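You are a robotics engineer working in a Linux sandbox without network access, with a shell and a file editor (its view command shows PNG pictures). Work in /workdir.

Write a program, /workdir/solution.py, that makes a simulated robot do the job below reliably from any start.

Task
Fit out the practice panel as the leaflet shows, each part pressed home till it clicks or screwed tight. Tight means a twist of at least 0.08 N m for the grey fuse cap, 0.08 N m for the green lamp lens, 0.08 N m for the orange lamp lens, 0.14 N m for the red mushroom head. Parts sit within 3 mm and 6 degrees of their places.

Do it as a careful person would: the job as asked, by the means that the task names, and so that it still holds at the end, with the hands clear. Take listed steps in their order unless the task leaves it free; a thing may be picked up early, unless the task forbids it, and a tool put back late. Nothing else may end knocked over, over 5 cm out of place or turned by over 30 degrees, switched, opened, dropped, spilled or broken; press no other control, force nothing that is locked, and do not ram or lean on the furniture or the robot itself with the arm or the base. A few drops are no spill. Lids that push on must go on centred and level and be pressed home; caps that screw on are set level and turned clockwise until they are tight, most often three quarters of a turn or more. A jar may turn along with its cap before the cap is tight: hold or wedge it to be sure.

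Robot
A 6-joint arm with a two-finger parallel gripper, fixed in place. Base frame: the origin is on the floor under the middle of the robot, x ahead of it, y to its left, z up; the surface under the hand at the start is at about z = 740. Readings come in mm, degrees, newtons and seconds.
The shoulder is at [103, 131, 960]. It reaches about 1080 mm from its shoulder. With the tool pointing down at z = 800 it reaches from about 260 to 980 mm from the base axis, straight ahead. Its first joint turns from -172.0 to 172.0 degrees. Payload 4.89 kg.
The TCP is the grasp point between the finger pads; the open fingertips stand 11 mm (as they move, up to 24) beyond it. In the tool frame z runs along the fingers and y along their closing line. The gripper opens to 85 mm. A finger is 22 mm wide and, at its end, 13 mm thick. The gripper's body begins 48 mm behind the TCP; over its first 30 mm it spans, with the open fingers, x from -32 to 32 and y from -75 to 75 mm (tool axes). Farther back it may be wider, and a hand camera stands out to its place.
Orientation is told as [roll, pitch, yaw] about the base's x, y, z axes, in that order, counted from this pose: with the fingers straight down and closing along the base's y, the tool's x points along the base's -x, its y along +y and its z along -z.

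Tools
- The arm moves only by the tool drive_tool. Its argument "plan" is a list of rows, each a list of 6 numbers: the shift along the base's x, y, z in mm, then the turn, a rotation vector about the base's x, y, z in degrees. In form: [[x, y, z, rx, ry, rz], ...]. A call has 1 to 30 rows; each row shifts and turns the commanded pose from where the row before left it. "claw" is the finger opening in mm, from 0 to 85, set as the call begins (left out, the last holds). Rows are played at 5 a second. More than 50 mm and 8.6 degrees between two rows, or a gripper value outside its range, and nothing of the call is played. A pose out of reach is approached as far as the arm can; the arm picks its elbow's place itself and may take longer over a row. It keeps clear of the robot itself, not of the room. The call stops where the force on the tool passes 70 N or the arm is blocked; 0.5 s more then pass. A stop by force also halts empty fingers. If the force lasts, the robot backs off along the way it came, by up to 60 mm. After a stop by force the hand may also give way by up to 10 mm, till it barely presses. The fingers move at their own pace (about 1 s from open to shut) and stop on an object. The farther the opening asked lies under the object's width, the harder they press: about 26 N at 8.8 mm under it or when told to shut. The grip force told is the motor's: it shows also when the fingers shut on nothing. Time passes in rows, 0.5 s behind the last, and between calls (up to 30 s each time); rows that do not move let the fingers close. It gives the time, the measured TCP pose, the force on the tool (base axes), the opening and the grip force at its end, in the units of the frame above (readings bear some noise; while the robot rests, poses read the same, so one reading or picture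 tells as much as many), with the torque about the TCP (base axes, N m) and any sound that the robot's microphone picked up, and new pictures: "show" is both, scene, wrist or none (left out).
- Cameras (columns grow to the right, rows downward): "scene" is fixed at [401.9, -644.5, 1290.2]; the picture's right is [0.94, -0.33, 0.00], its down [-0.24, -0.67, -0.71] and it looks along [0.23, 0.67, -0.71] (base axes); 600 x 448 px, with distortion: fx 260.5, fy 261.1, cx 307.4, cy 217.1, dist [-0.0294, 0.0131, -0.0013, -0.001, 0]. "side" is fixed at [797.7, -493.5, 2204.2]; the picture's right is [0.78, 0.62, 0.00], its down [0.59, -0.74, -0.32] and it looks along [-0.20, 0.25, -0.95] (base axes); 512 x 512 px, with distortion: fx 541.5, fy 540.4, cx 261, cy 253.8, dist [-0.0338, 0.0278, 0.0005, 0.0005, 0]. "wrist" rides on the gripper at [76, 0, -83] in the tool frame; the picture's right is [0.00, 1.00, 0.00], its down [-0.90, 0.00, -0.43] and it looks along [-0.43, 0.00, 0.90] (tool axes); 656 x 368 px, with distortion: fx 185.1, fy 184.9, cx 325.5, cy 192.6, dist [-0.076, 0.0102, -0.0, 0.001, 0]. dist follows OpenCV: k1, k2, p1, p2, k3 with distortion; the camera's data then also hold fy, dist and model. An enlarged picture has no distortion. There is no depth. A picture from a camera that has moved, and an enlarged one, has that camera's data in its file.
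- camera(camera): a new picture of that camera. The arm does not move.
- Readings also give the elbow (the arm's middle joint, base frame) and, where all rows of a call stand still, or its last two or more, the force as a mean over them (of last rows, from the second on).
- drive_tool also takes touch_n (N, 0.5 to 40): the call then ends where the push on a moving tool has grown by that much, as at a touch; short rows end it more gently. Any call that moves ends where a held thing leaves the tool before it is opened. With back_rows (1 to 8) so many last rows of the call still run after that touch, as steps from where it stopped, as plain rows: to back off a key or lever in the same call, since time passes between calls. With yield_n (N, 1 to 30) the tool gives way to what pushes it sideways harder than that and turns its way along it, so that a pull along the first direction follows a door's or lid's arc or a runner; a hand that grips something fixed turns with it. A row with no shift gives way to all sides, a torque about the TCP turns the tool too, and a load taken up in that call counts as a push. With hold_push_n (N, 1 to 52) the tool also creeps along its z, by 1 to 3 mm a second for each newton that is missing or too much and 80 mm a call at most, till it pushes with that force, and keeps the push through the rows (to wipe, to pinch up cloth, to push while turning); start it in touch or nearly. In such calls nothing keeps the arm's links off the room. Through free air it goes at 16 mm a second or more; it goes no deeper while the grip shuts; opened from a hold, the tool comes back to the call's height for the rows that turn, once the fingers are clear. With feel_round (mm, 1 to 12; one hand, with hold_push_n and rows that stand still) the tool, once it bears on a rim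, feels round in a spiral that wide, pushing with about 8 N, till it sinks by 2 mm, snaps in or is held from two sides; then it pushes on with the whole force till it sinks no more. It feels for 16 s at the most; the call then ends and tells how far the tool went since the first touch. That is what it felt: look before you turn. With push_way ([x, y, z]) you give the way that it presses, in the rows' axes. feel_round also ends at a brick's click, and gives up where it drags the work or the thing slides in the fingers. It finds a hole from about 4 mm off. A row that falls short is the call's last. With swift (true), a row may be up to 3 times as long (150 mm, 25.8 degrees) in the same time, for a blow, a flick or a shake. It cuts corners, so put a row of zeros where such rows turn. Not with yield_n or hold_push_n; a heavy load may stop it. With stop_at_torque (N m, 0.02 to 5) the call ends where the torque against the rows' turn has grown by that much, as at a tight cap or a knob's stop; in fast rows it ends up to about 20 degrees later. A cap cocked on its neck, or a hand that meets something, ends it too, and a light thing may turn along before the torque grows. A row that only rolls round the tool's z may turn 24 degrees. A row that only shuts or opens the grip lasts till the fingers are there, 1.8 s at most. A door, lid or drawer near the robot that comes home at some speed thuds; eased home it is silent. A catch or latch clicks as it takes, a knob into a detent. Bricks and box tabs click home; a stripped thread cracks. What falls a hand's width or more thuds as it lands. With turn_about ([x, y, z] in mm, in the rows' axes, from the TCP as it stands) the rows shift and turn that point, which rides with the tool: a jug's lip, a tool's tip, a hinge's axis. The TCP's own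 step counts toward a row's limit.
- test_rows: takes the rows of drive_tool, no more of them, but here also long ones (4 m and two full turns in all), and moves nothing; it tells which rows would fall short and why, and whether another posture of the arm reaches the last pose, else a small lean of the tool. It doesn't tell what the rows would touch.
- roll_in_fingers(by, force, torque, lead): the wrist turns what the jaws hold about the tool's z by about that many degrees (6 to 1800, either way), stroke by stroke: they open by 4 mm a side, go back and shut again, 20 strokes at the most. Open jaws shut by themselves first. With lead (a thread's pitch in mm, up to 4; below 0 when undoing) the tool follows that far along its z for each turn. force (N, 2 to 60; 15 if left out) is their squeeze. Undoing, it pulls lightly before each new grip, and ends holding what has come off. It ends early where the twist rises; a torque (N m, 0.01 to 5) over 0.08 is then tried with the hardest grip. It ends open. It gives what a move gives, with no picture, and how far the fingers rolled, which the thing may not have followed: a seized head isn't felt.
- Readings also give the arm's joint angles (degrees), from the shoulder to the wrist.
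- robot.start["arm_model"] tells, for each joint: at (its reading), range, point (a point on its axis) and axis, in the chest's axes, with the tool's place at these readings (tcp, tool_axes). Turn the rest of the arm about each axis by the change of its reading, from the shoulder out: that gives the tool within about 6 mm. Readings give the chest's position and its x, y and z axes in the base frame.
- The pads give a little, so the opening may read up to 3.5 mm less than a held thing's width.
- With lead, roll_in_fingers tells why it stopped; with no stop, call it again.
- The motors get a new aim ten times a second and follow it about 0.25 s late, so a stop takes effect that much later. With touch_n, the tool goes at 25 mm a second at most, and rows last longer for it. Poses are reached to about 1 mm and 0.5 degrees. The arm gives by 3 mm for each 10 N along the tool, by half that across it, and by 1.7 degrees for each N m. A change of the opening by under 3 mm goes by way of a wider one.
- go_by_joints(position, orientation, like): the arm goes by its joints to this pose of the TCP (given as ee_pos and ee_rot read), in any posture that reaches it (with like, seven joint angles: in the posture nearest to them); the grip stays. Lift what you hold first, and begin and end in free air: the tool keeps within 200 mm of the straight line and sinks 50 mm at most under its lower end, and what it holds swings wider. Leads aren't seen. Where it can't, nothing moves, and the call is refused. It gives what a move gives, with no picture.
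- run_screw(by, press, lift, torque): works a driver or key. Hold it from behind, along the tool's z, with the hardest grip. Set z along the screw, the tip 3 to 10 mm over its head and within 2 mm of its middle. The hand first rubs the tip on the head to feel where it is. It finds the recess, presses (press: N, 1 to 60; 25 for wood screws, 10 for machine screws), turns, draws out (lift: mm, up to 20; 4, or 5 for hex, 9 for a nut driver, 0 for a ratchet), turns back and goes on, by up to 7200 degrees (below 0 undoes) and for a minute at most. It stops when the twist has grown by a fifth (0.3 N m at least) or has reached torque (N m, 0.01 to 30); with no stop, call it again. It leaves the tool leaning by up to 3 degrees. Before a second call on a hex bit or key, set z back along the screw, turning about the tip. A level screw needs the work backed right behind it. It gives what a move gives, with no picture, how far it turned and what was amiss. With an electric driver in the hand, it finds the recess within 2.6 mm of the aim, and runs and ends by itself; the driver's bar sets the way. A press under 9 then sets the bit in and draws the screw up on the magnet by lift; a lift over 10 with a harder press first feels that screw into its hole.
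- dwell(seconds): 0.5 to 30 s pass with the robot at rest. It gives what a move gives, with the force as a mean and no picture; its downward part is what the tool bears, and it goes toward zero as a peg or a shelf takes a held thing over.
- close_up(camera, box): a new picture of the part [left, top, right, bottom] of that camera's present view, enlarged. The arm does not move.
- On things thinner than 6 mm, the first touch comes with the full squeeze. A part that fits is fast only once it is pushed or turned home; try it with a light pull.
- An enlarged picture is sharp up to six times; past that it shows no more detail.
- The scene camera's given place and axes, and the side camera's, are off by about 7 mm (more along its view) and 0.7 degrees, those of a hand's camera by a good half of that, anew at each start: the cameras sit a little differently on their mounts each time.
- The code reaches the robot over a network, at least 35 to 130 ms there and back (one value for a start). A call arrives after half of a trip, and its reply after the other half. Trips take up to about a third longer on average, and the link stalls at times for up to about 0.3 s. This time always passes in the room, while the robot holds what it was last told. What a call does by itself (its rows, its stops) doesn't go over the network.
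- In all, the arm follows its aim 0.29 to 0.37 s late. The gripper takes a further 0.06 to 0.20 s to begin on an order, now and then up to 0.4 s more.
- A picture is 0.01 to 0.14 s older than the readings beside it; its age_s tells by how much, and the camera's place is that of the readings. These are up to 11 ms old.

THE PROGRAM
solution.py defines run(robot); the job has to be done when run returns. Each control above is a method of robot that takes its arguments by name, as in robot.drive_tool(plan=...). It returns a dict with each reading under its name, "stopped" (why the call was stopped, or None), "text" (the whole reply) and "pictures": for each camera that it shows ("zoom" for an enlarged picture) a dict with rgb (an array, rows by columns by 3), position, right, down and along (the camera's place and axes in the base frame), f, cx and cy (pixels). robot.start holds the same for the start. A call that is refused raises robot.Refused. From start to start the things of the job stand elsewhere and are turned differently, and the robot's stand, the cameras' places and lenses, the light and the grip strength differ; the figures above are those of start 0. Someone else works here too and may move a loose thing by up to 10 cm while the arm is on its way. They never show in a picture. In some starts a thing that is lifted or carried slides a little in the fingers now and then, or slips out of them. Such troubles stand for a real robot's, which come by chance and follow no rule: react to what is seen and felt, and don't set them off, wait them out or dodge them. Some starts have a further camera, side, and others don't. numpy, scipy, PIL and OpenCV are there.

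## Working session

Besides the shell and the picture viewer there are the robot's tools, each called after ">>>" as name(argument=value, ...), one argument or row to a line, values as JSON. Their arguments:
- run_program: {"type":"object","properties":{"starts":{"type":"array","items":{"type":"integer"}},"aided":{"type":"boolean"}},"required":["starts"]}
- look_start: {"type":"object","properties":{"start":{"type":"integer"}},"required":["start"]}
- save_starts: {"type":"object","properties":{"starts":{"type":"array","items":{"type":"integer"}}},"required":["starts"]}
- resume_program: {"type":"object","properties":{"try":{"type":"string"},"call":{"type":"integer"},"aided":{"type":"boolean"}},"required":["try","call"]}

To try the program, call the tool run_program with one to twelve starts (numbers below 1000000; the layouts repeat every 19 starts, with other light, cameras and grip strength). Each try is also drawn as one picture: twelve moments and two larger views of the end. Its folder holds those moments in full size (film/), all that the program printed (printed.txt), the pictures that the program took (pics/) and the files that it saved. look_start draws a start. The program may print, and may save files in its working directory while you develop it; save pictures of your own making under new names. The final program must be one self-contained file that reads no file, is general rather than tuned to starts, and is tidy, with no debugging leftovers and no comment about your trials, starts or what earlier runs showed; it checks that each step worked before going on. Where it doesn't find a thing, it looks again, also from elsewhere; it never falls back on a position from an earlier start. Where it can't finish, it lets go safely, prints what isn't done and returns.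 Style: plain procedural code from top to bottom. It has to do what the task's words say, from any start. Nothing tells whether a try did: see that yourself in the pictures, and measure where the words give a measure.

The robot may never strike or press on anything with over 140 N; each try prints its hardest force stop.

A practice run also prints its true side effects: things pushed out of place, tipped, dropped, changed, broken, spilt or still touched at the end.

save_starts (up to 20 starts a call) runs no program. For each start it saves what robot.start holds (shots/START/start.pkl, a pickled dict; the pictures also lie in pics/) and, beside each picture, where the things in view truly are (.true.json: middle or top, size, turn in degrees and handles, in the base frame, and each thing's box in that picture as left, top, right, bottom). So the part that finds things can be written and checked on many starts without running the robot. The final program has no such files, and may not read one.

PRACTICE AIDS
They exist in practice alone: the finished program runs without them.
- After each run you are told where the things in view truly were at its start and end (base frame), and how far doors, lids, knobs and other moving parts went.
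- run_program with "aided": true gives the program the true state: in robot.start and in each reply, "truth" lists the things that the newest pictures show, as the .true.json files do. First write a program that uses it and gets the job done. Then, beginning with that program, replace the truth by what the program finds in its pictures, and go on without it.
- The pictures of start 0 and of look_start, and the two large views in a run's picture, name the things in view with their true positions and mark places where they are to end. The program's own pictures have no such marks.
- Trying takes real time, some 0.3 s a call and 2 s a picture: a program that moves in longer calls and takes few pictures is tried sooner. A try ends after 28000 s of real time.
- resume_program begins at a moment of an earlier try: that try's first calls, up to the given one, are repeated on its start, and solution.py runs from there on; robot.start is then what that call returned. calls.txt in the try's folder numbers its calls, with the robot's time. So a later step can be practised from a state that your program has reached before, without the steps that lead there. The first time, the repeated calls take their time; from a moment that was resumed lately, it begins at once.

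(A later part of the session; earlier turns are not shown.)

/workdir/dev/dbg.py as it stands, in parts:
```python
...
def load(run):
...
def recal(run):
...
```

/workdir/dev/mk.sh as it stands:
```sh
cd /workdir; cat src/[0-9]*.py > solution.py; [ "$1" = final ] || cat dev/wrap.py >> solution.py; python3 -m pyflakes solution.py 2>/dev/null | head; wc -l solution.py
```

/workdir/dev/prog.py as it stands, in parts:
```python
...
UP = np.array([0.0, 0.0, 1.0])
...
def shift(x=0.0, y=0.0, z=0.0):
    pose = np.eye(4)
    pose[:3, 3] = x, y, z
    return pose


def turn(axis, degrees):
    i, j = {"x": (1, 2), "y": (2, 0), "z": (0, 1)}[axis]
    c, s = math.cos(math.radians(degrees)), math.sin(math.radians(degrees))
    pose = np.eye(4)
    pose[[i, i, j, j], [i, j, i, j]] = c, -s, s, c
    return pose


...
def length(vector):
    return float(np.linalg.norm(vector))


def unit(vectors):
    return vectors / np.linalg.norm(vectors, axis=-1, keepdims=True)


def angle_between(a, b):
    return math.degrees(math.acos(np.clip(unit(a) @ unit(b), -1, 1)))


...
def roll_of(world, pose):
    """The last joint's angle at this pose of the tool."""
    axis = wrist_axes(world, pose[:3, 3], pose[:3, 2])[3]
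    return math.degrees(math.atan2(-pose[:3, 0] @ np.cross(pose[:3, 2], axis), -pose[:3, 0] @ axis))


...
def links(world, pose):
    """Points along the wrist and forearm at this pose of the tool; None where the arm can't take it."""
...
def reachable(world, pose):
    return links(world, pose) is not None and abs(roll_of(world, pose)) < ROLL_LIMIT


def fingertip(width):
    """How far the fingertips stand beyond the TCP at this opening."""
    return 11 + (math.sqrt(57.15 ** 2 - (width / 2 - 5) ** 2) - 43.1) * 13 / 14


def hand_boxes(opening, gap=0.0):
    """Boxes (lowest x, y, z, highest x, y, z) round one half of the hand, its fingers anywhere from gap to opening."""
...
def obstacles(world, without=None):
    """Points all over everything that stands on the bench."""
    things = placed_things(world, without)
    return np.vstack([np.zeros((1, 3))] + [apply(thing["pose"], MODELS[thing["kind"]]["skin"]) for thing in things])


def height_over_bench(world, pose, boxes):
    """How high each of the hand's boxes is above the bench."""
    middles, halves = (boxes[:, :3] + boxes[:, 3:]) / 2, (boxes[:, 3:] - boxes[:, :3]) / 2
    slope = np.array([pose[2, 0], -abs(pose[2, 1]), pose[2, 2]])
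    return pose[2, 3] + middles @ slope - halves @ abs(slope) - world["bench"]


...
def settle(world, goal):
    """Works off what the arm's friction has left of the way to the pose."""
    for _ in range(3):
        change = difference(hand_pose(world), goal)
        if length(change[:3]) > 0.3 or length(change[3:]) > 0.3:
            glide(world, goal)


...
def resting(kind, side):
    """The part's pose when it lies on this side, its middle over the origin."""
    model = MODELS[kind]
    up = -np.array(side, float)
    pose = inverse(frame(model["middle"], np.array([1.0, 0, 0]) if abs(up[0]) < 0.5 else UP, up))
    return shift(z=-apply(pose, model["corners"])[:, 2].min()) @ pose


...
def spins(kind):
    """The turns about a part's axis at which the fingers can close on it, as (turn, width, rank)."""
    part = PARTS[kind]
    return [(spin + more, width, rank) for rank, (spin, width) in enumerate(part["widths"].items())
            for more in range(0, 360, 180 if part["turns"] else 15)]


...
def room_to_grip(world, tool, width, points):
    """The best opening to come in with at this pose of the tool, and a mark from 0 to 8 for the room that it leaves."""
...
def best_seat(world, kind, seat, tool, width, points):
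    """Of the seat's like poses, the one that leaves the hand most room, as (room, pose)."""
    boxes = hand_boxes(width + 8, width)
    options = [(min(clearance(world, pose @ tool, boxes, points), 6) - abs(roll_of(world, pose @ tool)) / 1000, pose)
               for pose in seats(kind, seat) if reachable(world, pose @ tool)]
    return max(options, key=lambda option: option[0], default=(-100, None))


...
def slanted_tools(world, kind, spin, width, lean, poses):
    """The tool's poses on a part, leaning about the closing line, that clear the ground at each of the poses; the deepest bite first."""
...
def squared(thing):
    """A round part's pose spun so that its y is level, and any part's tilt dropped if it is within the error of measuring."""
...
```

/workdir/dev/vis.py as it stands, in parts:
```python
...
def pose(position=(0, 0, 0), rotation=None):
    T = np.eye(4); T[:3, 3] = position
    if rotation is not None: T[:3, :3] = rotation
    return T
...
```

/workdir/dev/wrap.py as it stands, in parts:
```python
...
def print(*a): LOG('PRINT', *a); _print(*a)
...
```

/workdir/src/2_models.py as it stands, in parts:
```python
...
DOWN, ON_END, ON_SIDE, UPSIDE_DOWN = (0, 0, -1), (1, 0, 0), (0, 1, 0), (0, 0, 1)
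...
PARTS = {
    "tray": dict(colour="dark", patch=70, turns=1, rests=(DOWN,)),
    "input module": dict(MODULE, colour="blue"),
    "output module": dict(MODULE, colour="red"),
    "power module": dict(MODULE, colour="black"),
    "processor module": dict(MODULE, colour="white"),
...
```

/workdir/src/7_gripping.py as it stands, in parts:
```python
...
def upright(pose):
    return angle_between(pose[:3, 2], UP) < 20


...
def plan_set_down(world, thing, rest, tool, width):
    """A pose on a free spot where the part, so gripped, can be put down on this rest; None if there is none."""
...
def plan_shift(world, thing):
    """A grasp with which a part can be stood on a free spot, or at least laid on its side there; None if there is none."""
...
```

```bash
cd /workdir; cat src/5_looking.py src/6_finding.py
```

```text
# ---------------------------------------------------------------- looking

LEVEL = np.eye(6)[[0, 1, 5]]
UPRIGHT = np.eye(6)[[0, 1, 2, 5]]
ANY_WAY = np.eye(6)


def photograph(world, point, width):
    """An enlarged wrist picture round the point, about this wide there."""
    lens, hand = world["lens"], hand_pose(world)
    x, y, z = apply(inverse(hand @ world["mount"]), point)
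    half = width / 2.2 / z * np.array([1, 0.56])
    corners = np.array([x, y]) / z + np.array([-half, half])
    radii = np.minimum((corners ** 2).sum(1, keepdims=True), 3)
    corners = corners * (1 + lens["dist"][0] * radii + lens["dist"][1] * radii ** 2) * lens["f"] + (lens["cx"], lens["cy"])
    box = corners.clip(0, lens["rgb"].shape[1::-1]).ravel()
    picture = world["robot"].close_up(camera="wrist", box=[round(float(v), 1) for v in box])["pictures"]["zoom"]
    return {"rgb": picture["rgb"], "tones": tones(picture["rgb"]), "hand": hand, "pose": hand @ world["mount"],
            "f": picture["f"], "centre": np.array([picture["cx"], picture["cy"]]), "grain": z / picture["f"], "coarse": {}}


def side_of(heading, slant):
    """The unit vector that leans from straight up toward this heading."""
    return (turn("z", heading) @ turn("y", slant))[:3, 2]


def heading_of(vector):
    return math.degrees(math.atan2(vector[1], vector[0]))


def viewpoint(world, point, side, distance, facing=None):
    """A pose of the hand that shows the point from about this side, the picture's width across the facing if it can."""
    boxes, points = moving_boxes(world), obstacles(world)
    inward = side_of(heading_of(world["shoulder"] - point), 50)
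    wanted = hand_pose(world)[:3, 0] if facing is None else facing
    for blend, farther, spin in itertools.product((0, 0.25, 0.5, 0.75, 1), (0, 50, 120), (0, 180, 45, -45, 90, -90)):
        way = unit(side + blend * (inward - side))
        pose = frame(point + way * (distance + farther), wanted, -way) @ turn("z", spin) @ shift(*-world["mount"][:3, 3])
        if reachable(world, pose) and free_air(world, pose, boxes, points) > 25:
            return pose
    return None


def look(world, point, side, distance, width, facing=None):
    """Takes a picture of the point from about this side; gives it in a list, which is empty if no such view can be had."""
    pose = viewpoint(world, point, side, distance, facing)
    if pose is None:
        return []
    travel(world, pose)
    return [photograph(world, point, width)]


def add_thing(world, kind, pose, **more):
    world["things"].append(dict(kind=kind, pose=pose, **more))
    return world["things"][-1]


def find_panel(world):
    """Looks down from high up, swinging round till the panel shows by its yellow disc."""
    first = heading_of(hand_pose(world)[:3, 3] - world["shoulder"])
    for swing in (0, 35, -35, 70, -70):
        heading = turn("z", np.clip(first + swing, -100, 100))
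        pose = shift(*world["shoulder"][:2], world["bench"] + 480) @ heading @ shift(x=480) @ turn("y", 172)
        travel(world, pose, claw=85)
        view = coarse(photograph(world, apply(pose, (55, 0, 480)), 1300), 2)
        found = [(0, None)]
        for middle in patches(view, "yellow", 25):
            disc = shift(*point_at(view, middle, world["bench"] + 30))
            found += search("panel", [disc @ turn("z", yaw) @ shift(65, 145, -30) for yaw in range(0, 360, 3)], [view], 16, 4)
        score, panel = max(found, key=lambda entry: entry[0])
        if score > 0.5:
            return refine("panel", panel, [view], UPRIGHT, (3, 2))
    raise RuntimeError("the panel is nowhere to be seen")


def panel_in_view(panel, view):
    """Where the panel seems to be in this one view."""
    rough = coarse(view, 1.6)
    pose = search("panel", [shift(z=z) @ panel for z in range(-24, 25, 6)], [rough], 24, 2)[0][1]
    for grain, reaches in ((1.6, (3, 2)), (0.8, (3, 2)), (0.1, (3,))):
        pose = refine("panel", pose, [coarse(view, grain)], ANY_WAY, reaches)
    return pose


def calibration_views(world):
    panel = world["panel"]["pose"]
    yaw, views = heading_of(panel[:3, 0]), []
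    for y, heading, slant, facing, distance in ((-90, 0, 0, 180, 260), (-90, -90, 32, 90, 210), (-70, 180, 35, 180, 210),
                                                (70, 0, 20, 180, 210), (90, 180, 25, 270, 170), (90, 90, 32, 320, 210),
                                                (-60, 130, 10, 270, 170)):
        views += look(world, apply(panel, (-15, y, 40)), side_of(yaw + heading, slant), distance, 1.25 * distance,
                      side_of(yaw + facing, 90))
    return views


def calibrate(world, views):
    """Fits the panel's pose and the camera's place on the hand to pictures of the panel; tells whether they agree."""
    panel = world["panel"]
    panel["pose"] = frame(panel["pose"][:3, 3], panel["pose"][:3, 0], UP)
    seeming = [panel_in_view(panel["pose"], view) for view in views]
    traces = [trace("panel", pose, view, 2) for pose, view in zip(seeming, views) if fit_quality("panel", pose, [view])[0] > 0.5]
    for tolerance in (10, 1, 0.4):
        def errors(change):
            pose, mount = moved(panel["pose"], change[:4] @ UPRIGHT), world["mount"] @ nudge(change[4:])
            return np.concatenate([misses(t, pose, t["view"]["hand"] @ mount) for t in traces] + [0.1 * change])

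        change = least_squares(errors, np.zeros(10), loss="cauchy", f_scale=tolerance).x
        panel["pose"], world["mount"] = moved(panel["pose"], change[:4] @ UPRIGHT), world["mount"] @ nudge(change[4:])
    world["bench"] = panel["pose"][2, 3]
    for view in views:
        view.update(pose=view["hand"] @ world["mount"], coarse={})
    return fit_quality("panel", panel["pose"], views)


def survey_views(world, slant):
    """Pictures of the whole bench, each stretch of it from the left and from the right."""
    panel = world["panel"]["pose"]
    yaw, views = heading_of(panel[:3, 0]), []
    for row, x in enumerate((-100, 115, 330)):
        stops = [(y, side) for y in (-430, -10, 410) for side in (-1, 1)]
        for y, side in stops[::-1] if row % 2 else stops:
            views += look(world, apply(panel, (x, y, 10)), side_of(yaw + side * (105 + 12 * row), slant), 430, 560, -panel[:3, 0])
    return views


# ---------------------------------------------------------------- finding the parts

def resting(kind, side):
    """The part's pose when it lies on this side, its middle over the origin."""
    model = MODELS[kind]
    up = -np.array(side, float)
    pose = inverse(frame(model["middle"], np.array([1.0, 0, 0]) if abs(up[0]) < 0.5 else UP, up))
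    return shift(z=-apply(pose, model["corners"])[:, 2].min()) @ pose


def headings(kind, side, step):
    """The turns about the vertical that need trying, so close that no corner moves more than step mm."""
    period = 360
    if abs(side[2]) == 1:
        period = 360 / PARTS[kind]["turns"] if PARTS[kind]["turns"] else 1
    radius = np.linalg.norm(apply(resting(kind, side), MODELS[kind]["corners"])[:, :2], axis=1).max()
    return np.linspace(0, period, math.ceil(math.radians(period) * radius / step), endpoint=False)


def middle_of(thing):
    return apply(thing["pose"], MODELS[thing["kind"]]["middle"])


def ground_under(world, point):
    """The height of the bench, the tray or the panel's face under the point."""
    for thing in world["things"]:
        if thing["kind"] in ("panel", "tray") and thing["pose"] is not None:
            box = SHAPES[thing["kind"]][0][1]
            if (abs(apply(inverse(thing["pose"]), point) - box.mean(0))[:2] < np.ptp(box, axis=0)[:2] / 2).all():
                return world["bench"] + box[:, 2].max()
    return world["bench"]


def spots_for(world, kind, views, known, grounds):
    """Places on the bench, or on the things named as grounds, where patches of the part's colour show."""
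    colour, least = PARTS[kind]["colour"], PARTS[kind]["patch"]
    spots, rise = [], min(MODELS[kind]["middle"][2] * 1.3, 35)
    heights = [0] + [SHAPES[name][0][1][:, 2].max() for name in grounds]
    for view in views:
        near_bench = cv2.blur(colour_map(view, "bench"), (2 * least + 70,) * 2) > 0.06
        explained = covered(view, known, colour, 2) | covered(view, [t for t in known if t["kind"] not in grounds], rim=2)
        for middle, height in itertools.product(patches(view, colour, least, explained), heights):
            spot = point_at(view, middle, world["bench"] + height + rise) - rise * UP
            if abs(ground_under(world, spot) - spot[2]) < 1 and (height or near_bench[int(middle[1]), int(middle[0])]):
                if all(length(spot - other) > 6 + length(MODELS[kind]["size"]) / 10 for other in spots):
                    spots.append(spot)

    def shows_colour(view, spot):
        u, v = pixel(view, spot + rise * UP).round().astype(int)
        reach = 4 + least // 3
        return (colour_map(view, colour)[max(v - reach, 0):v + reach, max(u - reach, 0):u + reach] > 0.5).mean() > 0.15

    return [spot for spot in spots if np.mean([shows_colour(view, spot) for view in showing(views, spot + rise * UP, 4, 4)] or 0) >= 0.5]


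def showing(views, point, margin, most):
    """The views that have the point well inside, those with the most room round it first."""
    def room(view):
        return min(*pixel(view, point), *(view["rgb"].shape[1::-1] - pixel(view, point))) * view["grain"]

    return sorted((view for view in views if room(view) > margin), key=room, reverse=True)[:most]


def rating(kind, pose, views, known):
    """How well a pose explains coarse views, from 0 to 1: by its edges, its colours, and its colour's ending with it."""
    thing, colour, scores = {"kind": kind, "pose": pose}, PARTS[kind]["colour"], []
    for view, edges in zip(views, fit_quality(kind, pose, views, known)):
        ring = covered(view, [thing], rim=4) & ~covered(view, [thing], rim=1.3)
        spill = ((colour_map(view, colour) > 0.55) & ring & ~covered(view, known, colour, 2)).sum() / max(ring.sum(), 1)
        scores.append(math.sqrt(edges * agreement(kind, pose, view, np.zeros((1, 2)))[0, 1]) * (1 - spill))
    return float(np.mean(scores))


def sunk_into(kind, pose, known):
    """Whether a part at this pose would be deep in one of the known things."""
    model = MODELS[kind]
    core = apply(pose, model["middle"] + 0.55 * (model["corners"] - model["middle"]))
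    core = np.vstack([core, core.mean(0)])
    for thing in known:
        points = apply(inverse(thing["pose"]), core)
        for planes, middle, radius in MODELS[thing["kind"]]["solids"]:
            if length(points[-1] - middle) < radius + length(model["size"]) and ((points @ planes[:, :3].T + planes[:, 3]).max(1) < -1).any():
                return True
    return False


def match_at(world, kind, spot, views, known):
    """The best (rating, pose) for the part near a spot, on whichever side it lies."""
    size = length(MODELS[kind]["size"])
    views = showing(views, spot + MODELS[kind]["middle"], 8, 3)
    if not views:
        return 0.0, None
    grain = 0.9 if size < 70 else 1.5
    rough, fine = [coarse(view, grain) for view in views], [coarse(view, 0.6) for view in views]
    found = []
    for side in PARTS[kind]["rests"]:
        rest = resting(kind, side)
        poses = [shift(*spot) @ turn("z", yaw) @ rest for yaw in headings(kind, side, 3.5 * grain)]
        favour = 1.0 if side == DOWN else 0.95
        found += [(score * favour, favour, pose) for score, pose in search(kind, poses, rough, 9 + size / 5, 2 * grain)[:2]]
    found = sorted((entry for entry in found if not sunk_into(kind, entry[2], known)), key=lambda entry: -entry[0])
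    best = (0.0, None)
    for score, favour, pose in found[:4]:
        if score > max(0.35, 0.88 * found[0][0]):
            pose = shift(z=ground_under(world, apply(pose, MODELS[kind]["middle"])) - spot[2]) @ pose
            pose = refine(kind, refine(kind, pose, rough, LEVEL, (3,)), fine, LEVEL, (3, 2), known)
            best = max(best, (favour * rating(kind, pose, fine, known), pose), key=lambda entry: entry[0])
    return best


def find_parts(world, views, wanted, grounds=("tray",)):
    """Gives each of the wanted things that the views show its pose: big things first, and sure matches before unsure ones."""
    matches = []

    def accept(least):
        for match in sorted(matches, key=lambda entry: -entry["score"]):
            thing = next((t for t in wanted if t["kind"] == match["kind"] and t["pose"] is None), None)
            if thing and match["score"] > least and not sunk_into(match["kind"], match["pose"], placed_things(world)):
                thing["pose"] = match["pose"]

    for kind in PARTS:
        if any(thing["kind"] == kind for thing in wanted):
            known = placed_things(world)
            for spot in spots_for(world, kind, [coarse(view, 0.9) for view in views], known, grounds):
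                score, pose = match_at(world, kind, spot, views, known)
                matches.append({"kind": kind, "pose": pose, "score": score})
            accept(0.58)
    accept(0.45)
    return matches


def find_leaflet(world, views):
    """The leaflet's pose, looked for behind the panel."""
    panel, rough = world["panel"]["pose"], [coarse(view, 2.5) for view in views]
    poses = [panel @ shift(x, y) @ turn("z", yaw) for x in range(160, 340, 40) for y in range(-160, 170, 40) for yaw in range(-24, 25, 2)]
    score, pose = search("leaflet", poses, rough, 20, 4)[0]
    return refine("leaflet", pose, rough, LEVEL, (4, 2)) if score > 0.45 else None


def look_round(world, point, distance, width, turned=0):
    """Pictures of the point from three sides."""
    toward = heading_of(world["shoulder"] - point) + turned
    return [view for aside in (-100, 0, 100) for view in look(world, point, side_of(toward + aside, 30), distance, width)]


def search_for(world, thing):
    """Looks for a part round where it was last seen, then all over the bench, each time from other sides."""
    thing["pose"], grounds = None, ("tray", "panel")
    for round_number in range(2):
        if thing["last_seen"] is not None:
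            point = np.r_[thing["last_seen"][:2], world["bench"] + 20]
            find_parts(world, look_round(world, point, 340, 480, 50 * round_number), [thing], grounds)
        if thing["pose"] is None:
            missing = [other for other in world["things"] if other["pose"] is None]
            find_parts(world, survey_views(world, 14 + 24 * round_number), missing, grounds)
        if thing["pose"] is not None:
            return
    raise LookupError("it is nowhere to be seen")


def measure(world, thing, views):
    """Fits the part's pose to close views; tells how well the worst of them agrees."""
    kind, pose, others = thing["kind"], thing["pose"], placed_things(world, thing)
    freedom = LEVEL if len(views) == 1 else ANY_WAY
    for grain, reaches in ((0.9, (3,)), (0.45, (3,)), (0.22, (3, 2))):
        scaled = [coarse(view, grain) for view in views]
        pose = refine(kind, pose, scaled, freedom, reaches, others)
    thing["pose"] = pose
    return min(rating(kind, pose, [coarse(view, 0.45)], others) for view in views)
```

```bash
cd /workdir; cat src/7_gripping.py src/8_fitting.py src/9_run.py
```

```text
# ---------------------------------------------------------------- gripping
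# A grasp holds the tool's pose in the part's axes ("tool"), the width that the fingers close on, and their opening before.

def spins(kind):
    """The turns about a part's axis at which the fingers can close on it, as (turn, width, rank)."""
    part = PARTS[kind]
    return [(spin + more, width, rank) for rank, (spin, width) in enumerate(part["widths"].items())
            for more in range(0, 360, 180 if part["turns"] else 15)]


def seats(kind, seat):
    """The poses that are all the same seat for this part."""
    return [seat @ turn("z", yaw) for yaw in range(0, 360, 360 // (PARTS[kind]["turns"] or 24))]


def over_ground(world, tool, boxes):
    """Whether the fingers just clear the bench and the rest of the hand does so well."""
    heights = height_over_bench(world, tool, boxes)
    return heights[0] > 0.7 and heights[1:].min() > 5


def room_to_grip(world, tool, width, points):
    """The best opening to come in with at this pose of the tool, and a mark from 0 to 8 for the room that it leaves."""
    best = (None, 0.0)
    if reachable(world, tool) and reachable(world, shift(*unit(UP - tool[:3, 2]) * 45) @ tool):
        for play in (6.0, 3.5):
            boxes = hand_boxes(width + 2 * play, width)
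            room = min(clearance(world, tool, boxes, points), play + 2)
            if room > max(best[1], 1.5) and over_ground(world, tool, boxes):
                best = (width + 2 * play, room)
    return best


def best_seat(world, kind, seat, tool, width, points):
    """Of the seat's like poses, the one that leaves the hand most room, as (room, pose)."""
    boxes = hand_boxes(width + 8, width)
    options = [(min(clearance(world, pose @ tool, boxes, points), 6) - abs(roll_of(world, pose @ tool)) / 1000, pose)
               for pose in seats(kind, seat) if reachable(world, pose @ tool)]
    return max(options, key=lambda option: option[0], default=(-100, None))


def upright(pose):
    return angle_between(pose[:3, 2], UP) < 20


def plan_direct(world, thing, seat):
    """The best grasp along the part's axis with which it can also be fitted; None if there is none."""
    kind, points, options = thing["kind"], obstacles(world, thing), []
    for (spin, width, rank), (place, tips) in itertools.product(spins(kind), enumerate(PARTS[kind]["tips"])):
        tool = turn("z", spin) @ shift(z=tips + fingertip(width)) @ turn("y", 180)
        opening, room = room_to_grip(world, thing["pose"] @ tool, width, points)
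        if opening and upright(thing["pose"]):
            cost = 3 * rank + 2 * place - room + abs(roll_of(world, thing["pose"] @ tool)) / 200
            options.append((cost, {"tool": tool, "width": width, "opening": opening}))
    for _, grasp in sorted(options, key=lambda option: option[0]):
        if best_seat(world, kind, seat, grasp["tool"], grasp["width"], points)[0] > 1.5:
            return grasp
    return None


def free_spots(world, thing):
    """Places in easy reach where nothing stands, the roomy and near ones first."""
    points = obstacles(world, thing)[::3, :2]
    spots = []
    for x, y in itertools.product(range(-200, 1000, 25), range(-800, 1000, 25)):
        spot = np.array([x, y, world["bench"]])
        if 380 < length((spot - world["shoulder"])[:2]) < 830 and (world["area"] @ (x, y, 1)).max() < -10:
            room = np.linalg.norm(points - spot[:2], axis=1).min()
            if room > 35:
                spots.append((length(spot - world["panel"]["pose"][:3, 3]) / 25 - min(room, 100), spot))
    return [spot for _, spot in sorted(spots, key=lambda entry: entry[0])]


def plan_set_down(world, thing, rest, tool, width):
    """A pose on a free spot where the part, so gripped, can be put down on this rest; None if there is none."""
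    points, boxes = obstacles(world, thing), laden_boxes(thing["kind"], inverse(tool), width + 12)
    spots = free_spots(world, thing)
    for wanted, spot in itertools.product((20, 6), spots[:60:3]):
        options = []
        for yaw in range(0, 360, 20):
            pose = shift(*spot) @ turn("z", yaw) @ rest
            hand = pose @ tool
            ends = apply(pose, MODELS[thing["kind"]]["corners"])
            if reachable(world, hand) and (np.c_[ends[:, :2], np.ones(len(ends))] @ world["area"].T).max() < 20:
                outward = hand[:3, 2] @ unit(spot - world["shoulder"] * (1, 1, 0) - spot * UP)
                options.append((abs(roll_of(world, hand)) / 180 - outward, yaw, pose))
        for _, _, pose in sorted(options, key=lambda option: option[:2]):
            if clearance(world, pose @ tool, boxes, points) > wanted:
                return pose
    return None


def slanted_tools(world, kind, spin, width, lean, poses):
    """The tool's poses on a part, leaning about the closing line, that clear the ground at each of the poses; the deepest bite first."""
    bites = itertools.product((12, 9, 6, 4, 2.5), (0, 3, -3, 6, -6, 8.5, -8.5))
    boxes, tools = hand_boxes(width + 12, width), []
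    for bite, aside in sorted(bites, key=lambda b: -min(b[0], 11 - abs(b[1]))):
        tool = turn("z", spin) @ shift(z=PARTS[kind]["waist"]) @ turn("y", 180 + lean) @ shift(aside, 0, bite - fingertip(width))
        if all(over_ground(world, pose @ tool, boxes) for pose in poses):
            tools.append((min(bite, 11 - abs(aside)), tool))
    return tools


def plan_shift(world, thing):
    """A grasp with which a part can be stood on a free spot, or at least laid on its side there; None if there is none."""
    kind, pose, points = thing["kind"], thing["pose"], obstacles(world, thing)
    for side in (DOWN, ON_END) if pose[2, 2] < -0.3 else (DOWN,):
        options = []
        for (spin, width, rank), lean in itertools.product(spins(kind), range(-180, 180, 10)):
            rest = resting(kind, side) @ turn("z", -spin) if side != DOWN else resting(kind, side)
            if side != DOWN:
                rest = shift(z=-apply(rest, MODELS[kind]["corners"])[:, 2].min()) @ rest
            pointing = turn("z", spin) @ turn("y", 180 + lean)
            slants = [angle_between((p @ pointing)[:3, 2], -UP) for p in (pose, rest)]
            if max(slants) < 68:
                for hold, tool in slanted_tools(world, kind, spin, width, lean, [pose, shift(z=world["bench"]) @ rest])[::2]:
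                    opening, room = room_to_grip(world, pose @ tool, width, points)
                    if opening:
                        options.append((max(slants) / 8 + rank - room - hold, rest, {"tool": tool, "width": width, "opening": opening}))
                        break
        for _, rest, grasp in sorted(options, key=lambda option: option[0])[:6]:
            if plan_set_down(world, thing, rest, grasp["tool"], grasp["width"]) is not None:
                return dict(grasp, rest=rest)
    return None


def squared(thing):
    """A round part's pose spun so that its y is level, and any part's tilt dropped if it is within the error of measuring."""
    pose = thing["pose"]
    if not PARTS[thing["kind"]]["turns"]:
        pose = frame(pose[:3, 3], np.array([1.0, 0, 0]) if abs(pose[2, 2]) > 0.99 else -UP, pose[:3, 2])
    if angle_between(pose[:3, 2], UP) < 3:
        pose = shift(*middle_of(thing)) @ frame((0, 0, 0), pose[:3, 0], UP) @ shift(*-MODELS[thing["kind"]]["middle"])
    return pose


def close_look(world, thing):
    return photograph(world, middle_of(thing), max(130, 1.9 * length(MODELS[thing["kind"]]["size"])))


def pick_up(world, thing, grasp):
    """Comes over the part, measures it once more, grips it and lifts it."""
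    kind, width = thing["kind"], grasp["width"]
    tool = thing["pose"] @ grasp["tool"]
    hover = stand_off(world, tool, -tool[:3, 2], hand_boxes(grasp["opening"]), obstacles(world))
    if hover is None:
        raise RuntimeError("the hand can't get over it")
    travel(world, hover, claw=grasp["opening"])
    before = thing["pose"]
    quality = measure(world, thing, [close_look(world, thing)])
    LOG('hover', quality, difference(before, thing["pose"]))
    if quality < 0.5:
        thing.update(last_seen=before[:3, 3], pose=None)
        raise RuntimeError("it is no longer where it was")
    if not PARTS[kind]["turns"] and abs(before[2, 2]) > 0.99:
        thing["pose"] = frame(thing["pose"][:3, 3], before[:3, 0], thing["pose"][:3, 2])
    tool = thing["pose"] @ grasp["tool"]
    glide(world, tool @ shift(z=-length((hover - tool)[:3, 3])))
    if glide(world, tool, touch_n=6):
        thing.update(last_seen=before[:3, 3], pose=None)
        raise RuntimeError("the fingers met something on their way down")
    settle(world, tool)
    reading = drive(world, [STILL] * 2, claw=0)
    LOG('gripped', reading["gripper_width"], reading["finger_force"], reading["force"], difference(tool, hand_pose(world)))
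    if not -4 < reading["gripper_width"] - width < 2.5:
        drive(world, [STILL] * 2, claw=grasp["opening"])
        thing.update(last_seen=before[:3, 3], pose=None)
        raise RuntimeError("the fingers didn't close on it as they should")
    grip = centred(kind, inverse(hand_pose(world)) @ thing["pose"], inverse(grasp["tool"]))
    world["held"] = {"thing": thing, "grip": grip, "width": reading["gripper_width"], "planned": inverse(grasp["tool"])}
    thing["pose"] = None
    lifted = stand_off(world, hand_pose(world), unit(UP - tool[:3, 2]), moving_boxes(world), obstacles(world))
    glide(world, shift(z=40) @ hand_pose(world) if lifted is None else lifted, step=25)
    check_grip(world, 'lifted')


def centred(kind, grip, planned):
    """Where a part sits in the hand once the closing fingers have squared and centred it."""
    change = difference(planned, grip)
    result = moved(planned, np.array([0, 0, 0, 0, change[4], 0]))
    middle = MODELS[kind]["middle"]
    return shift(*(apply(grip, middle) - apply(result, middle)) * (1, 0, 1)) @ result


def check_grip(world, tag):
    """Measures where the held part sits in the fingers."""
    held, hand = world["held"], hand_pose(world)
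    kind, pose = held["thing"]["kind"], hand @ held["grip"]
    view = photograph(world, apply(pose, MODELS[kind]["middle"]), max(110, min(1.9 * length(MODELS[kind]["size"]), 260)))
    view["held"] = kind, pose
    freedom = np.array([np.r_[hand[:3, 0], 0, 0, 0], np.r_[hand[:3, 2], 0, 0, 0], np.r_[0, 0, 0, hand[:3, 1]]])
    for grain, reaches in ((0.9, (3,)), (0.45, (3,)), (0.22, (3, 2))):
        pose = refine(kind, pose, [coarse(view, grain)], freedom, reaches)
    LOG(tag, view['n'], fit_quality(kind, pose, [coarse(view, 0.3)])[0], difference(held["grip"], inverse(hand) @ pose)[[0, 2, 4]], world["reading"]["gripper_width"])


def release(world, pose, opening):
    """Lets the held part go where it is, at this pose, and draws the hand back."""
    held = world["held"]
    world["held"], held["thing"]["pose"] = None, pose
    drive(world, [STILL] * 2, claw=opening)
    withdraw(world)


def withdraw(world):
    hand = hand_pose(world)
    clear = stand_off(world, hand, -hand[:3, 2], hand_boxes(world["opening"]), obstacles(world))
    glide(world, hand @ shift(z=-45) if clear is None else clear)


def set_down(world, rest):
    """Puts the held part down on a free spot, on this rest."""
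    held = world["held"]
    pose = plan_set_down(world, held["thing"], rest, inverse(held["grip"]), held["width"])
    if pose is None:
        raise RuntimeError("there is no room to put it down")
    travel(world, stand_off(world, pose @ inverse(held["grip"]), UP, moving_boxes(world), obstacles(world)))
    check_grip(world, 'over spot')
    tool = pose @ inverse(held["grip"])
    glide(world, shift(z=12) @ tool)
    glide(world, shift(z=-3) @ tool, step=1.5, touch_n=2)
    LOG('down', world['reading']['force'], difference(tool, hand_pose(world)))
    release(world, pose, held["width"] + 12)


# ---------------------------------------------------------------- fitting

def clicked(reply):
    return any(word in str(reply.get("heard")) for word in ("snap", "click"))


def height_over_seat(world, seat):
    return (hand_pose(world) @ world["held"]["grip"])[2, 3] - seat[2, 3]


def push_in(world, seat):
    """Brings the held part to its seat's mouth and pushes it in, feeling round if it catches; tells whether it clicked."""
    held = world["held"]
    part = PARTS[held["thing"]["kind"]]
    for feel in ({"yield_n": 2}, {"feel_round": 2.5}, {"feel_round": 4}):
        mouth = shift(z=part["depth"] + 2.5) @ seat @ inverse(held["grip"])
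        if glide(world, mouth, touch_n=8):
            LOG('touch above mouth', world['reading']['stopped'])
        settle(world, mouth)
        reply = drive(world, [STILL] * (8 + part["depth"] // 2), hold_push_n=part["push"], **feel)
        left = height_over_seat(world, seat) - part.get("travel", 0)
        LOG('push', feel, left, difference(mouth, hand_pose(world))[[0, 1, 3, 4, 5]], reply.get("heard"), reply["force"], reply["stopped"])
        if clicked(reply) or left < 2.2:
            return clicked(reply)
    raise RuntimeError("it won't go into its seat")


def press_home(world, thing):
    """Presses on the part's top with the shut fingers; tells whether it clicked or is as low as its seat."""
    top = thing["pose"] @ shift(z=MODELS[thing["kind"]]["size"][2] + fingertip(10))
    tool = frame(top[:3, 3], hand_pose(world)[:3, 0], -UP)
    drive(world, [STILL] * 2, claw=0)
    glide(world, shift(z=5) @ tool, touch_n=8)
    reply = drive(world, [STILL] * 14, hold_push_n=28)
    left = hand_pose(world)[2, 3] - tool[2, 3]
    LOG('press', left, reply.get("heard"), reply["force"], reply["stopped"])
    withdraw(world)
    return clicked(reply) or left < 0.6


def stroke_range(world, tool, width, points):
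    """The first and last roll of the longest turn, half a round at most, that the open hand can make at this pose."""
    boxes, best, first = hand_boxes(width + 9, width), (0, 0), None
    for roll in range(-150, 151, 10):
        if clearance(world, rolled_pose(world, tool[:3, 3], -UP, roll), boxes, points) < 2.5:
            first = None
        else:
            first = roll if first is None else max(first, roll - 150)
            best = max(best, (first, roll), key=lambda r: (r[1] - r[0], -abs(r[0] + r[1])))
    return best


def screw_tight(world, thing, seat, rolls, width):
    """Turns the cap that sits on its thread, stroke by stroke, till it is tight."""
    part, turned = PARTS[thing["kind"]], 0.0
    full = 360 * part["travel"] / part["lead"]
    while turned < 2 * full:
        span = rolls[1] - roll_of(world, hand_pose(world))
        reply = note(world, world["robot"].roll_in_fingers(by=round(span), force=15, torque=part["torque"], lead=part["lead"]))
        world["opening"] = reply["gripper_width"]
        turned += reply["fingers rolled"]
        LOG('roll', span, reply["fingers rolled"], reply.get('strokes'), roll_of(world, hand_pose(world)), hand_pose(world)[:3, 3] - seat[:3, 3], reply["gripper_width"], reply.get("heard"), reply["stopped"])
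        if reply["stopped"]:
            return "torque asked for" in reply["stopped"]
        back = roll_of(world, hand_pose(world)) - rolls[0]
        count = math.ceil(back / 20)
        drive(world, [np.r_[0, 0, 0, -hand_pose(world)[:3, 2] * back / count]] * count + [STILL])
    return False


def sits_right(world, thing, seat):
    """Whether a picture shows the part in its seat."""
    view, kind, others = close_look(world, thing), thing["kind"], placed_things(world, thing)
    pose = seat
    for grain, reaches in ((0.6, (3,)), (0.25, (3, 2))):
        pose = refine(kind, pose, [coarse(view, grain)], np.eye(6)[[2]], reaches, others)
    quality = fit_quality(kind, pose, [coarse(view, 0.4)], others)[0]
    LOG('seated', view['n'], quality, pose[2, 3] - seat[2, 3])
    return quality > 0.4 and abs(pose[2, 3] - seat[2, 3]) < 2


def fit_held_part(world, seat):
    """Carries the held part to its seat and presses or screws it home; tells whether it is."""
    held = world["held"]
    thing, width, points = held["thing"], held["width"], obstacles(world)
    part = PARTS[thing["kind"]]
    seat = best_seat(world, thing["kind"], seat, inverse(held["planned"]), width, points)[1]
    if "lead" in part:
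        rolls = stroke_range(world, seat @ inverse(held["planned"]), width, points)
        seat = frame(seat[:3, 3], (rolled_pose(world, seat[:3, 3], -UP, rolls[0]) @ held["planned"])[:3, 0], UP)
    travel(world, stand_off(world, shift(z=part["depth"] - 15) @ seat @ inverse(held["grip"]), UP, moving_boxes(world), points))
    check_grip(world, 'over seat')
    home = push_in(world, seat)
    if "lead" in part:
        world["held"], thing["pose"] = None, seat
        home = screw_tight(world, thing, seat, rolls, width)
        withdraw(world)
    else:
        release(world, seat, width + 8)
        home = home or thing["kind"] == "fuse" or press_home(world, thing)
    return sits_right(world, thing, seat) and home


# ---------------------------------------------------------------- the job

def get_to_know_the_bench(world):
    """Finds the panel and the leaflet, calibrates the camera, and finds the tray and the parts."""
    world["panel"] = add_thing(world, "panel", find_panel(world))
    panel = world["panel"]["pose"]
    leaflet = add_thing(world, "leaflet", panel @ shift(200))
    views = look(world, apply(panel, (270, 0, 80)), side_of(heading_of(panel[:3, 0]) + 180, 25), 430, 900, -panel[:3, 0])
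    DBG['over'] = views
    m0 = world['mount']
    q = calibrate(world, calibration_views(world))
    LOG('cal', q, difference(np.eye(4), world['panel']['pose']), difference(np.eye(4), inverse(m0) @ world['mount']))
    for view in views:
        view["pose"] = view["hand"] @ world["mount"]
    leaflet["pose"] = find_leaflet(world, views)
    LOG('leaflet', difference(np.eye(4), inverse(panel) @ leaflet['pose']))
    wanted = [add_thing(world, kind, None, last_seen=None, fitted=False) for kind in ["tray"] + [step[0] for step in STEPS]]
    DBG['survey'] = survey_views(world, 28)
    matches = find_parts(world, DBG['survey'], wanted)
    LOG('found', [(t['kind'][:9], next((round(m['score'], 2) for m in matches if m['pose'] is t['pose']), None)) for t in wanted])
    DBG['first'] = [dict(t) for t in world['things']]
    world["area"] = ConvexHull(obstacles(world)[1:, :2]).equations


def do_step(world, kind, seat):
    """Fetches a part of this kind and fits it; tells whether that is done."""
    loose = [thing for thing in world["things"] if thing["kind"] == kind and not thing["fitted"]]
    thing = min(loose, key=lambda t: math.inf if t["pose"] is None else length(t["pose"][:3, 3] - seat[:3, 3]))
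    for _ in range(8):
        try:
            if thing["pose"] is None:
                search_for(world, thing)
                LOG('refound', difference(np.eye(4), thing['pose']))
            thing["pose"] = squared(thing)
            grasp = plan_direct(world, thing, seat) or plan_shift(world, thing)
            if grasp is None:
                raise LookupError("the hand can't get hold of it")
            LOG('grasp', kind, difference(np.eye(4), thing['pose'])[:3], 'rest' in grasp, grasp['width'], grasp['opening'], angle_between((thing['pose'] @ grasp['tool'])[:3, 2], -UP))
            pick_up(world, thing, grasp)
            if "rest" in grasp:
                set_down(world, grasp["rest"])
            else:
                thing["fitted"] = True
                return fit_held_part(world, seat)
        except RuntimeError as trouble:
            print(f"{kind}: {trouble}")
            thing["fitted"] = False
            if world["held"]:
                glide(world, shift(z=50) @ hand_pose(world))
                set_down(world, resting(kind, DOWN))
            else:
                withdraw(world)
        except LookupError as trouble:
            print(f"{kind}: {trouble}")
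            return False
    return False


def run(robot):
    start, lens = robot.start, robot.start["pictures"]["wrist"]
    world = {"robot": robot, "reading": start, "lens": lens, "things": [], "held": None, "opening": 85.0, "bench": 740.0,
             "shoulder": np.add(start["chest position"], start["arm_model"]["point"][0])}
    world["mount"] = inverse(hand_pose(world)) @ frame(lens["position"], lens["right"], lens["along"])
    DBG['world'] = world
    get_to_know_the_bench(world)
    done = []
    for kind, place, needs in STEPS:
        done.append((needs is None or done[needs]) and do_step(world, kind, world["panel"]["pose"] @ shift(*place)))
    left = [step[0] for step, ok in zip(STEPS, done) if not ok]
    print("Not done: " + ", ".join(left) if left else "All parts are fitted.")
```

```bash
cd /workdir; ls dev; cat dev/ld.py dev/dbg.py dev/t7.py dev/t5.py dev/truths.py dev/mont.py; nproc; free -g
```

```text
ba0.py
base.py
dbg.py
dimfit.py
f1.py
f2.py
f3.py
f4.py
f5.py
f6.py
f7.py
fix0.pkl
fix1.pkl
ld.py
mk.sh
mont.py
ortho0.py
prog.py
t1.py
t2.py
t3.py
t4.py
t5.py
t6.py
t7.py
truths.py
util.py
vis.py
wrap.py
import glob,sys,time,pickle
sys.path.insert(0,'/workdir/dev')
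src=''.join(open(f).read() for f in sorted(glob.glob('/workdir/src/[0-9]*.py')))
open('/workdir/dev/prog.py','w').write(src+'\nDBG={}\ndef LOG(*a): pass\n')
from prog import *
from ld import *
from mont import mont
from truths import truth
from t1 import drawm
np.set_printoptions(suppress=True,linewidth=200,precision=2)
def load(run):
    D=pickle.load(open(f'/workdir/runs/{run}/dbg.pkl','rb'))
    pics=sorted(glob.glob(f'/workdir/runs/{run}/pics/*zoom.png'))
    def fill(o):
        if isinstance(o,dict):
            if 'n' in o and 'hand' in o:
                o['rgb']=cv2.imread(pics[o['n']])[...,::-1].copy(); o['tones']=tones(o['rgb']); o['coarse']={}
            else:
                for v in o.values(): fill(v)
        elif isinstance(o,list):
            for v in o: fill(v)
    fill(D); w=D['world']
    if 'panel' in w: w['panel']=w['things'][0]
    return D

def recal(run):
    D=load(run); w=D['world']; V=D['views']; n0=D['over'][0]['n']+1; n1=D['survey'][0]['n']; views=V[n0:n1]
    import os
    f=f'/workdir/runs/{run}/recal.pkl'
    if not os.path.exists(f):
        w['mount']=inverse(views[0]['hand'])@views[0]['pose']; calibrate(w,views); pickle.dump((w['mount'],w['panel']['pose']),open(f,'wb'))
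    w['mount'],w['panel']['pose']=pickle.load(open(f,'rb')); w['bench']=w['panel']['pose'][2,3]
    for v in V+D['survey']+D['over']: v['pose']=v['hand']@w['mount']
    return D

NAMES={'white fuse':'fuse','black power module':'power module','white processor module':'processor module','blue input module':'input module','red output module':'output module','clear relay':'relay','grey fuse cap':'fuse cap','green lamp lens':'green lens','orange lamp lens':'orange lens','red mushroom head':'mushroom head'}
def true_things(i):
    return [dict(kind=NAMES.get(t['name'],t['name']),pose=shift(*t['centre'][:2],t['foot_top_z'][0])@turn('z',t['yaw']+90),tilt=t['tilt'],centre=np.array(t['centre'])) for t in truth(i)]
def samples(kind,pose,view):
    m=MODELS[kind]; eye=apply(inverse(pose),view['pose'][:3,3]); f=m['faces']
    k=((unit(eye-f[:,:3])*f[:,3:]).sum(1)>.3)&~hidden(m,f[:,:3],eye); px=pixel(view,apply(pose,f[:,:3])); k&=in_picture(view,px)
    px=px[k].round().astype(int); return m['colours'][k],hues(view['rgb'])[px[:,1],px[:,0]]
from t5 import *
import os
for r in sys.argv[1:]:
    D=recal(r); w=D['world']; w['things']=w['things'][:1]; f=f'runs/{r}/things.pkl'; w['opening']=85
    if not os.path.exists(f):
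        add_thing(w,'leaflet',find_leaflet(w,D['over'])); find_parts(w,D['survey'],[add_thing(w,k,None,fitted=False) for k in ['tray']+KINDS]); pickle.dump(w['things'],open(f,'wb'))
    w['things']=pickle.load(open(f,'rb')); w["area"] = ConvexHull(obstacles(w)[1:, :2]).equations
    for kind,place,_ in STEPS:
        t0=time.time(); seat=w['panel']['pose']@shift(*place); th=next(t for t in w['things'] if t['kind']==kind and not t['fitted'])
        th['pose']=squared(th); g=plan_direct(w,th,seat); msg=''
        if not g:
            g=plan_shift(w,th)
            if g:
                P=plan_set_down(w,th,g['rest'],g['tool'],g['width']); msg=f"shift slant {angle_between((th['pose']@g['tool'])[:3,2],-UP):.0f}/{angle_between((P@g['tool'])[:3,2],-UP):.0f} to {P[:3,3]}"
                th['pose']=P; g=plan_direct(w,th,seat)
        th['pose']=None
        if g:
            room,s=best_seat(w,kind,seat,g['tool'],g['width'],obstacles(w))
            print(kind,g['width'],g['opening'],round(room,1),stroke_range(w,s@g['tool'],g['width'],obstacles(w)) if 'lead' in PARTS[kind] else '',msg,round(time.time()-t0,1))
        else: print(kind,'NONE',msg)
        th['pose']=seat; th['fitted']=True
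from dbg import *
KINDS=['power module','processor module','input module','output module','green terminal block','orange terminal block']+['relay']*3+['duct cover','fuse','fuse','fuse cap','fuse cap','mushroom head','orange lens','green lens']
def report(w,i,M):
    T=true_things(i)
    def err(m):
        c=[t for t in T if t['kind']==m['kind']]
        if not c or m['pose'] is None: return -1,0
        t=min(c,key=lambda t:length(t['centre']-middle_of(m))); k=PARTS[m['kind']]['turns']
        dy=(heading_of(m['pose'][:3,0])-heading_of(t['pose'][:3,0])+180/k)%(360/k)-180/k if k else 0
        return length((t['centre']-middle_of(m))[:2]),dy if t['tilt']<5 else 99
    for k in dict.fromkeys(KINDS):
        ms=sorted([m for m in M if m['kind']==k and m['pose'] is not None],key=lambda m:-m['score'])
        good=[m for m in ms if any(t['pose'] is m['pose'] for t in w['things'])]
        bad=[m for m in ms if all(length(middle_of(m)-middle_of(g))>12 for g in good)]
        print(' ',k[:12],len([m for m in M if m['kind']==k]),['%.2f e%.1f y%.0f up%.0f'%(m['score'],*err(m),m['pose'][2,2]) for m in good],'MISSING' if len(good)<KINDS.count(k) else '',[(round(m['score'],2),*middle_of(m)[:2].round().astype(int).tolist()) for m in bad[:2]])
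if __name__=='__main__':
  for r in sys.argv[1:]:
    i=int(r.split('start')[1]); D=recal(r); w=D['world']; w['things']=w['things'][:1]; t=time.time()
    P,s=find_leaflet(w,D['over']); add_thing(w,'leaflet',P); print('leaflet',difference(np.eye(4),inverse(w['panel']['pose'])@P),s,time.time()-t)
    tr=add_thing(w,'tray',None); M=find_parts(w,D['survey'],[tr]); print('tray',[round(m['score'],2) for m in M],time.time()-t)
    M=find_parts(w,D['survey'],[add_thing(w,k,None) for k in KINDS]); print(time.time()-t); report(w,i,M)
import json,glob,math
def truth(i):
    seen={}
    for f in glob.glob(f'/workdir/shots/{i%19}/pics/*.true.json'):
        for t in json.load(open(f))['things']: seen[(t['name'],tuple(t['centre']))]=t
    return list(seen.values())
if __name__=='__main__':
  for i in range(19):
    T=truth(i); o=[]
    for t in T:
        x,y,z=t['centre']; r=math.hypot(x-60,y)
        if r>890 or r<330: o.append((t['name'],int(r),int(math.degrees(math.atan2(y,x-60))),t['yaw'],t['tilt']))
    d=min((math.dist(a['centre'][:2],b['centre'][:2]),a['name'],b['name']) for a in T for b in T if a is not b)
    print(i,o,'| closest',round(d[0]),d[1:])
import sys, cv2, numpy as np, glob
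def mont(files, out, cols=2, flip=False, scale=1, label=True):
    ims=[cv2.imread(f) if isinstance(f,str) else f for f in files]
    h=max(i.shape[0] for i in ims); w=max(i.shape[1] for i in ims)
    rows=(len(ims)+cols-1)//cols
    o=np.zeros((rows*h,cols*w,3),np.uint8)
    for j,im in enumerate(ims):
        if flip: im=im[::-1,::-1].copy()
        if label and isinstance(files[j],str): cv2.putText(im,files[j].split('/')[-1][:-4],(3,14),0,.45,(0,255,255),1)
        o[j//cols*h:j//cols*h+im.shape[0],j%cols*w:j%cols*w+im.shape[1]]=im
    if scale!=1: o=cv2.resize(o,None,fx=scale,fy=scale,interpolation=cv2.INTER_AREA if scale<1 else cv2.INTER_CUBIC)
    cv2.imwrite(out,o)
if __name__=='__main__':
    out,cols,flip,scale=sys.argv[1:5]
    mont(sys.argv[5:],out,int(cols),flip=='1',float(scale))
2
               total        used        free      shared  buff/cache   available
Mem:               3           0           3           0           0           3
Swap:              0           0           0
```

View /workdir/start0/pics/000_scene.png

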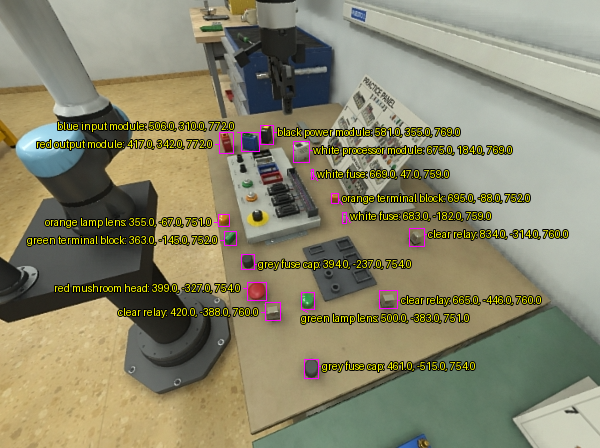

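```bash
cd /workdir; cat > dev/t8.py <<'E'
from t5 import *
r='011_start3'
D=recal(r); w=D['world']; w['things']=pickle.load(open(f'runs/{r}/things.pkl','rb')); w['opening']=85; w["area"] = ConvexHull(obstacles(w)[1:, :2]).equations
th=next(t for t in w['things'] if t['kind']=='orange terminal block'); print(th['pose'], length((th['pose'][:3,3]-w['shoulder'])[:2]))
kind=th['kind']; pose=th['pose']; pts=obstacles(w,th); rest=resting(kind,DOWN)
for (spin,width,rank),lean in itertools.product(spins(kind),range(-180,180,10)):
    pointing = turn("z", spin) @ turn("y", 180 + lean)
    slants = [angle_between((p @ pointing)[:3, 2], -UP) for p in (pose, rest)]
    if max(slants)<68:
        T=slanted_tools(w,kind,spin,width,lean,[pose,shift(z=w['bench'])@rest])
        print(spin,width,lean,np.round(slants),len(T),[(h,reachable(w,pose@t),links(w,pose@t) is not None, round(roll_of(w,pose@t)),room_to_grip(w,pose@t,width,pts)) for h,t in T[:1]])
for th in w['things']:
    if th['kind']=='relay': th['pose']=None
for i,th in enumerate([t for t in w['things'] if t['kind']=='relay']): th['pose']=w['panel']['pose']@shift(20,-50-50*i,45)
th=next(t for t in w['things'] if t['kind']=='duct cover'); print(th['pose']); th['pose']=squared(th); kind='duct cover'; pts=obstacles(w,th)
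seat=w['panel']['pose']@shift(85,-85,50.5)
for (spin, width, rank), (place, tips) in itertools.product(spins(kind), enumerate(PARTS[kind]["tips"])):
    tool = turn("z", spin) @ shift(z=tips + fingertip(width)) @ turn("y", 180)
    print(spin,room_to_grip(w,th['pose']@tool,width,pts),height_over_bench(w,th['pose']@tool,hand_boxes(width+12,width)),best_seat(w,kind,seat,tool,width,pts)[0])
E
python3 dev/t8.py
```

```text
[[  0.69   0.     0.72 828.16]
 [ -0.72   0.     0.69 384.48]
 [  0.    -1.     0.   748.87]
 [  0.     0.     0.     1.  ]] 858.8696941855941
90 19.6 -60 [30. 60.] 0 []
90 19.6 -50 [40. 50.] 0 []
90 19.6 -40 [50. 40.] 4 [(4, False, False, -14, (None, 0.0))]
90 19.6 -30 [60. 30.] 6 [(5, False, False, -11, (None, 0.0))]
270 19.6 30 [60. 30.] 0 []
270 19.6 40 [50. 40.] 0 []
270 19.6 50 [40. 50.] 2 [(2.5, False, False, 163, (None, 0.0))]
270 19.6 60 [30. 60.] 3 [(4, False, False, 160, (None, 0.0))]
[[  0.93  -0.36   0.   294.35]
 [  0.36   0.93   0.   847.77]
 [  0.     0.     1.   740.37]
 [  0.     0.     0.     1.  ]]
90 (43.0, 8.0) [ 1.5  36.5  59.5  72.64 84.64] 0.925922531787923
270 (43.0, 8.0) [ 1.5  36.5  59.5  72.64 84.64] 0.925922531787923
```

```bash
cd /workdir; python3 - <<'E'
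import re
f='src/7_gripping.py'; s=open(f).read()
s=s.replace('''grasp["width"], points)[0] > 1.5:''','''grasp["width"], points)[0] > 0.5:''')
s=s.replace('''                outward = hand[:3, 2] @ unit(spot - world["shoulder"] * (1, 1, 0) - spot * UP)
''','''                outward = (hand[:3, 2] - pose[:3, 2]) @ unit((spot - world["shoulder"]) * (1, 1, 0))
''')
s=s.replace('''    for side in (DOWN, ON_END) if pose[2, 2] < -0.3 else (DOWN,):''','''    for side in (DOWN,) if upright(pose) else (DOWN, ON_END):''')
s=s.replace('''or at least laid on its side there; None''','''or else laid there ready for that; None''')
open(f,'w').write(s)
f='dev/t7.py'; s=open(f).read()
s=s.replace('''        if not g:
            g=plan_shift(w,th)
            if g:
                P=plan_set_down(w,th,g['rest'],g['tool'],g['width']); msg=f''','''        for _ in range(3):
            if g: break
            th['pose']=squared(th); g=plan_shift(w,th)
            if g:
                P=plan_set_down(w,th,g['rest'],g['tool'],g['width']); msg+=f''')
open(f,'w').write(s)
E
python3 dev/t7.py 011_start3; sh dev/mk.sh
```

```text
power module 56 68.0 5.9   0.0
processor module 56 68.0 5.9   0.1
input module 56 68.0 5.9   0.0
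output module 56 68.0 5.9   0.0
green terminal block 30 42.0 3.9   0.0
orange terminal block 19.6 31.6 3.9  shift slant 0/0 to [197.86 637.11 748.87]shift slant 50/40 to [200.   625.   740.37] 1.5
relay 28 40.0 5.9   0.1
relay 28 40.0 5.9   0.1
relay 28 40.0 5.9   0.2
duct cover 31 43.0 0.9   0.1
fuse 9.8 21.8 3.3   0.6
fuse 9.8 21.8 3.3   0.5
fuse cap 25.8 37.8 6.0 (-80, 70) shift slant 10/10 to [200.   625.   740.42] 7.4
fuse cap 25.8 37.8 6.0 (-80, 70)  0.8
mushroom head 39.8 51.8 6.0 (-80, 70)  0.5
orange lens 30 42.0 4.2 (-80, 70)  0.6
green lens 30 42.0 4.2 (-60, 10)  0.7
1504 solution.py
```

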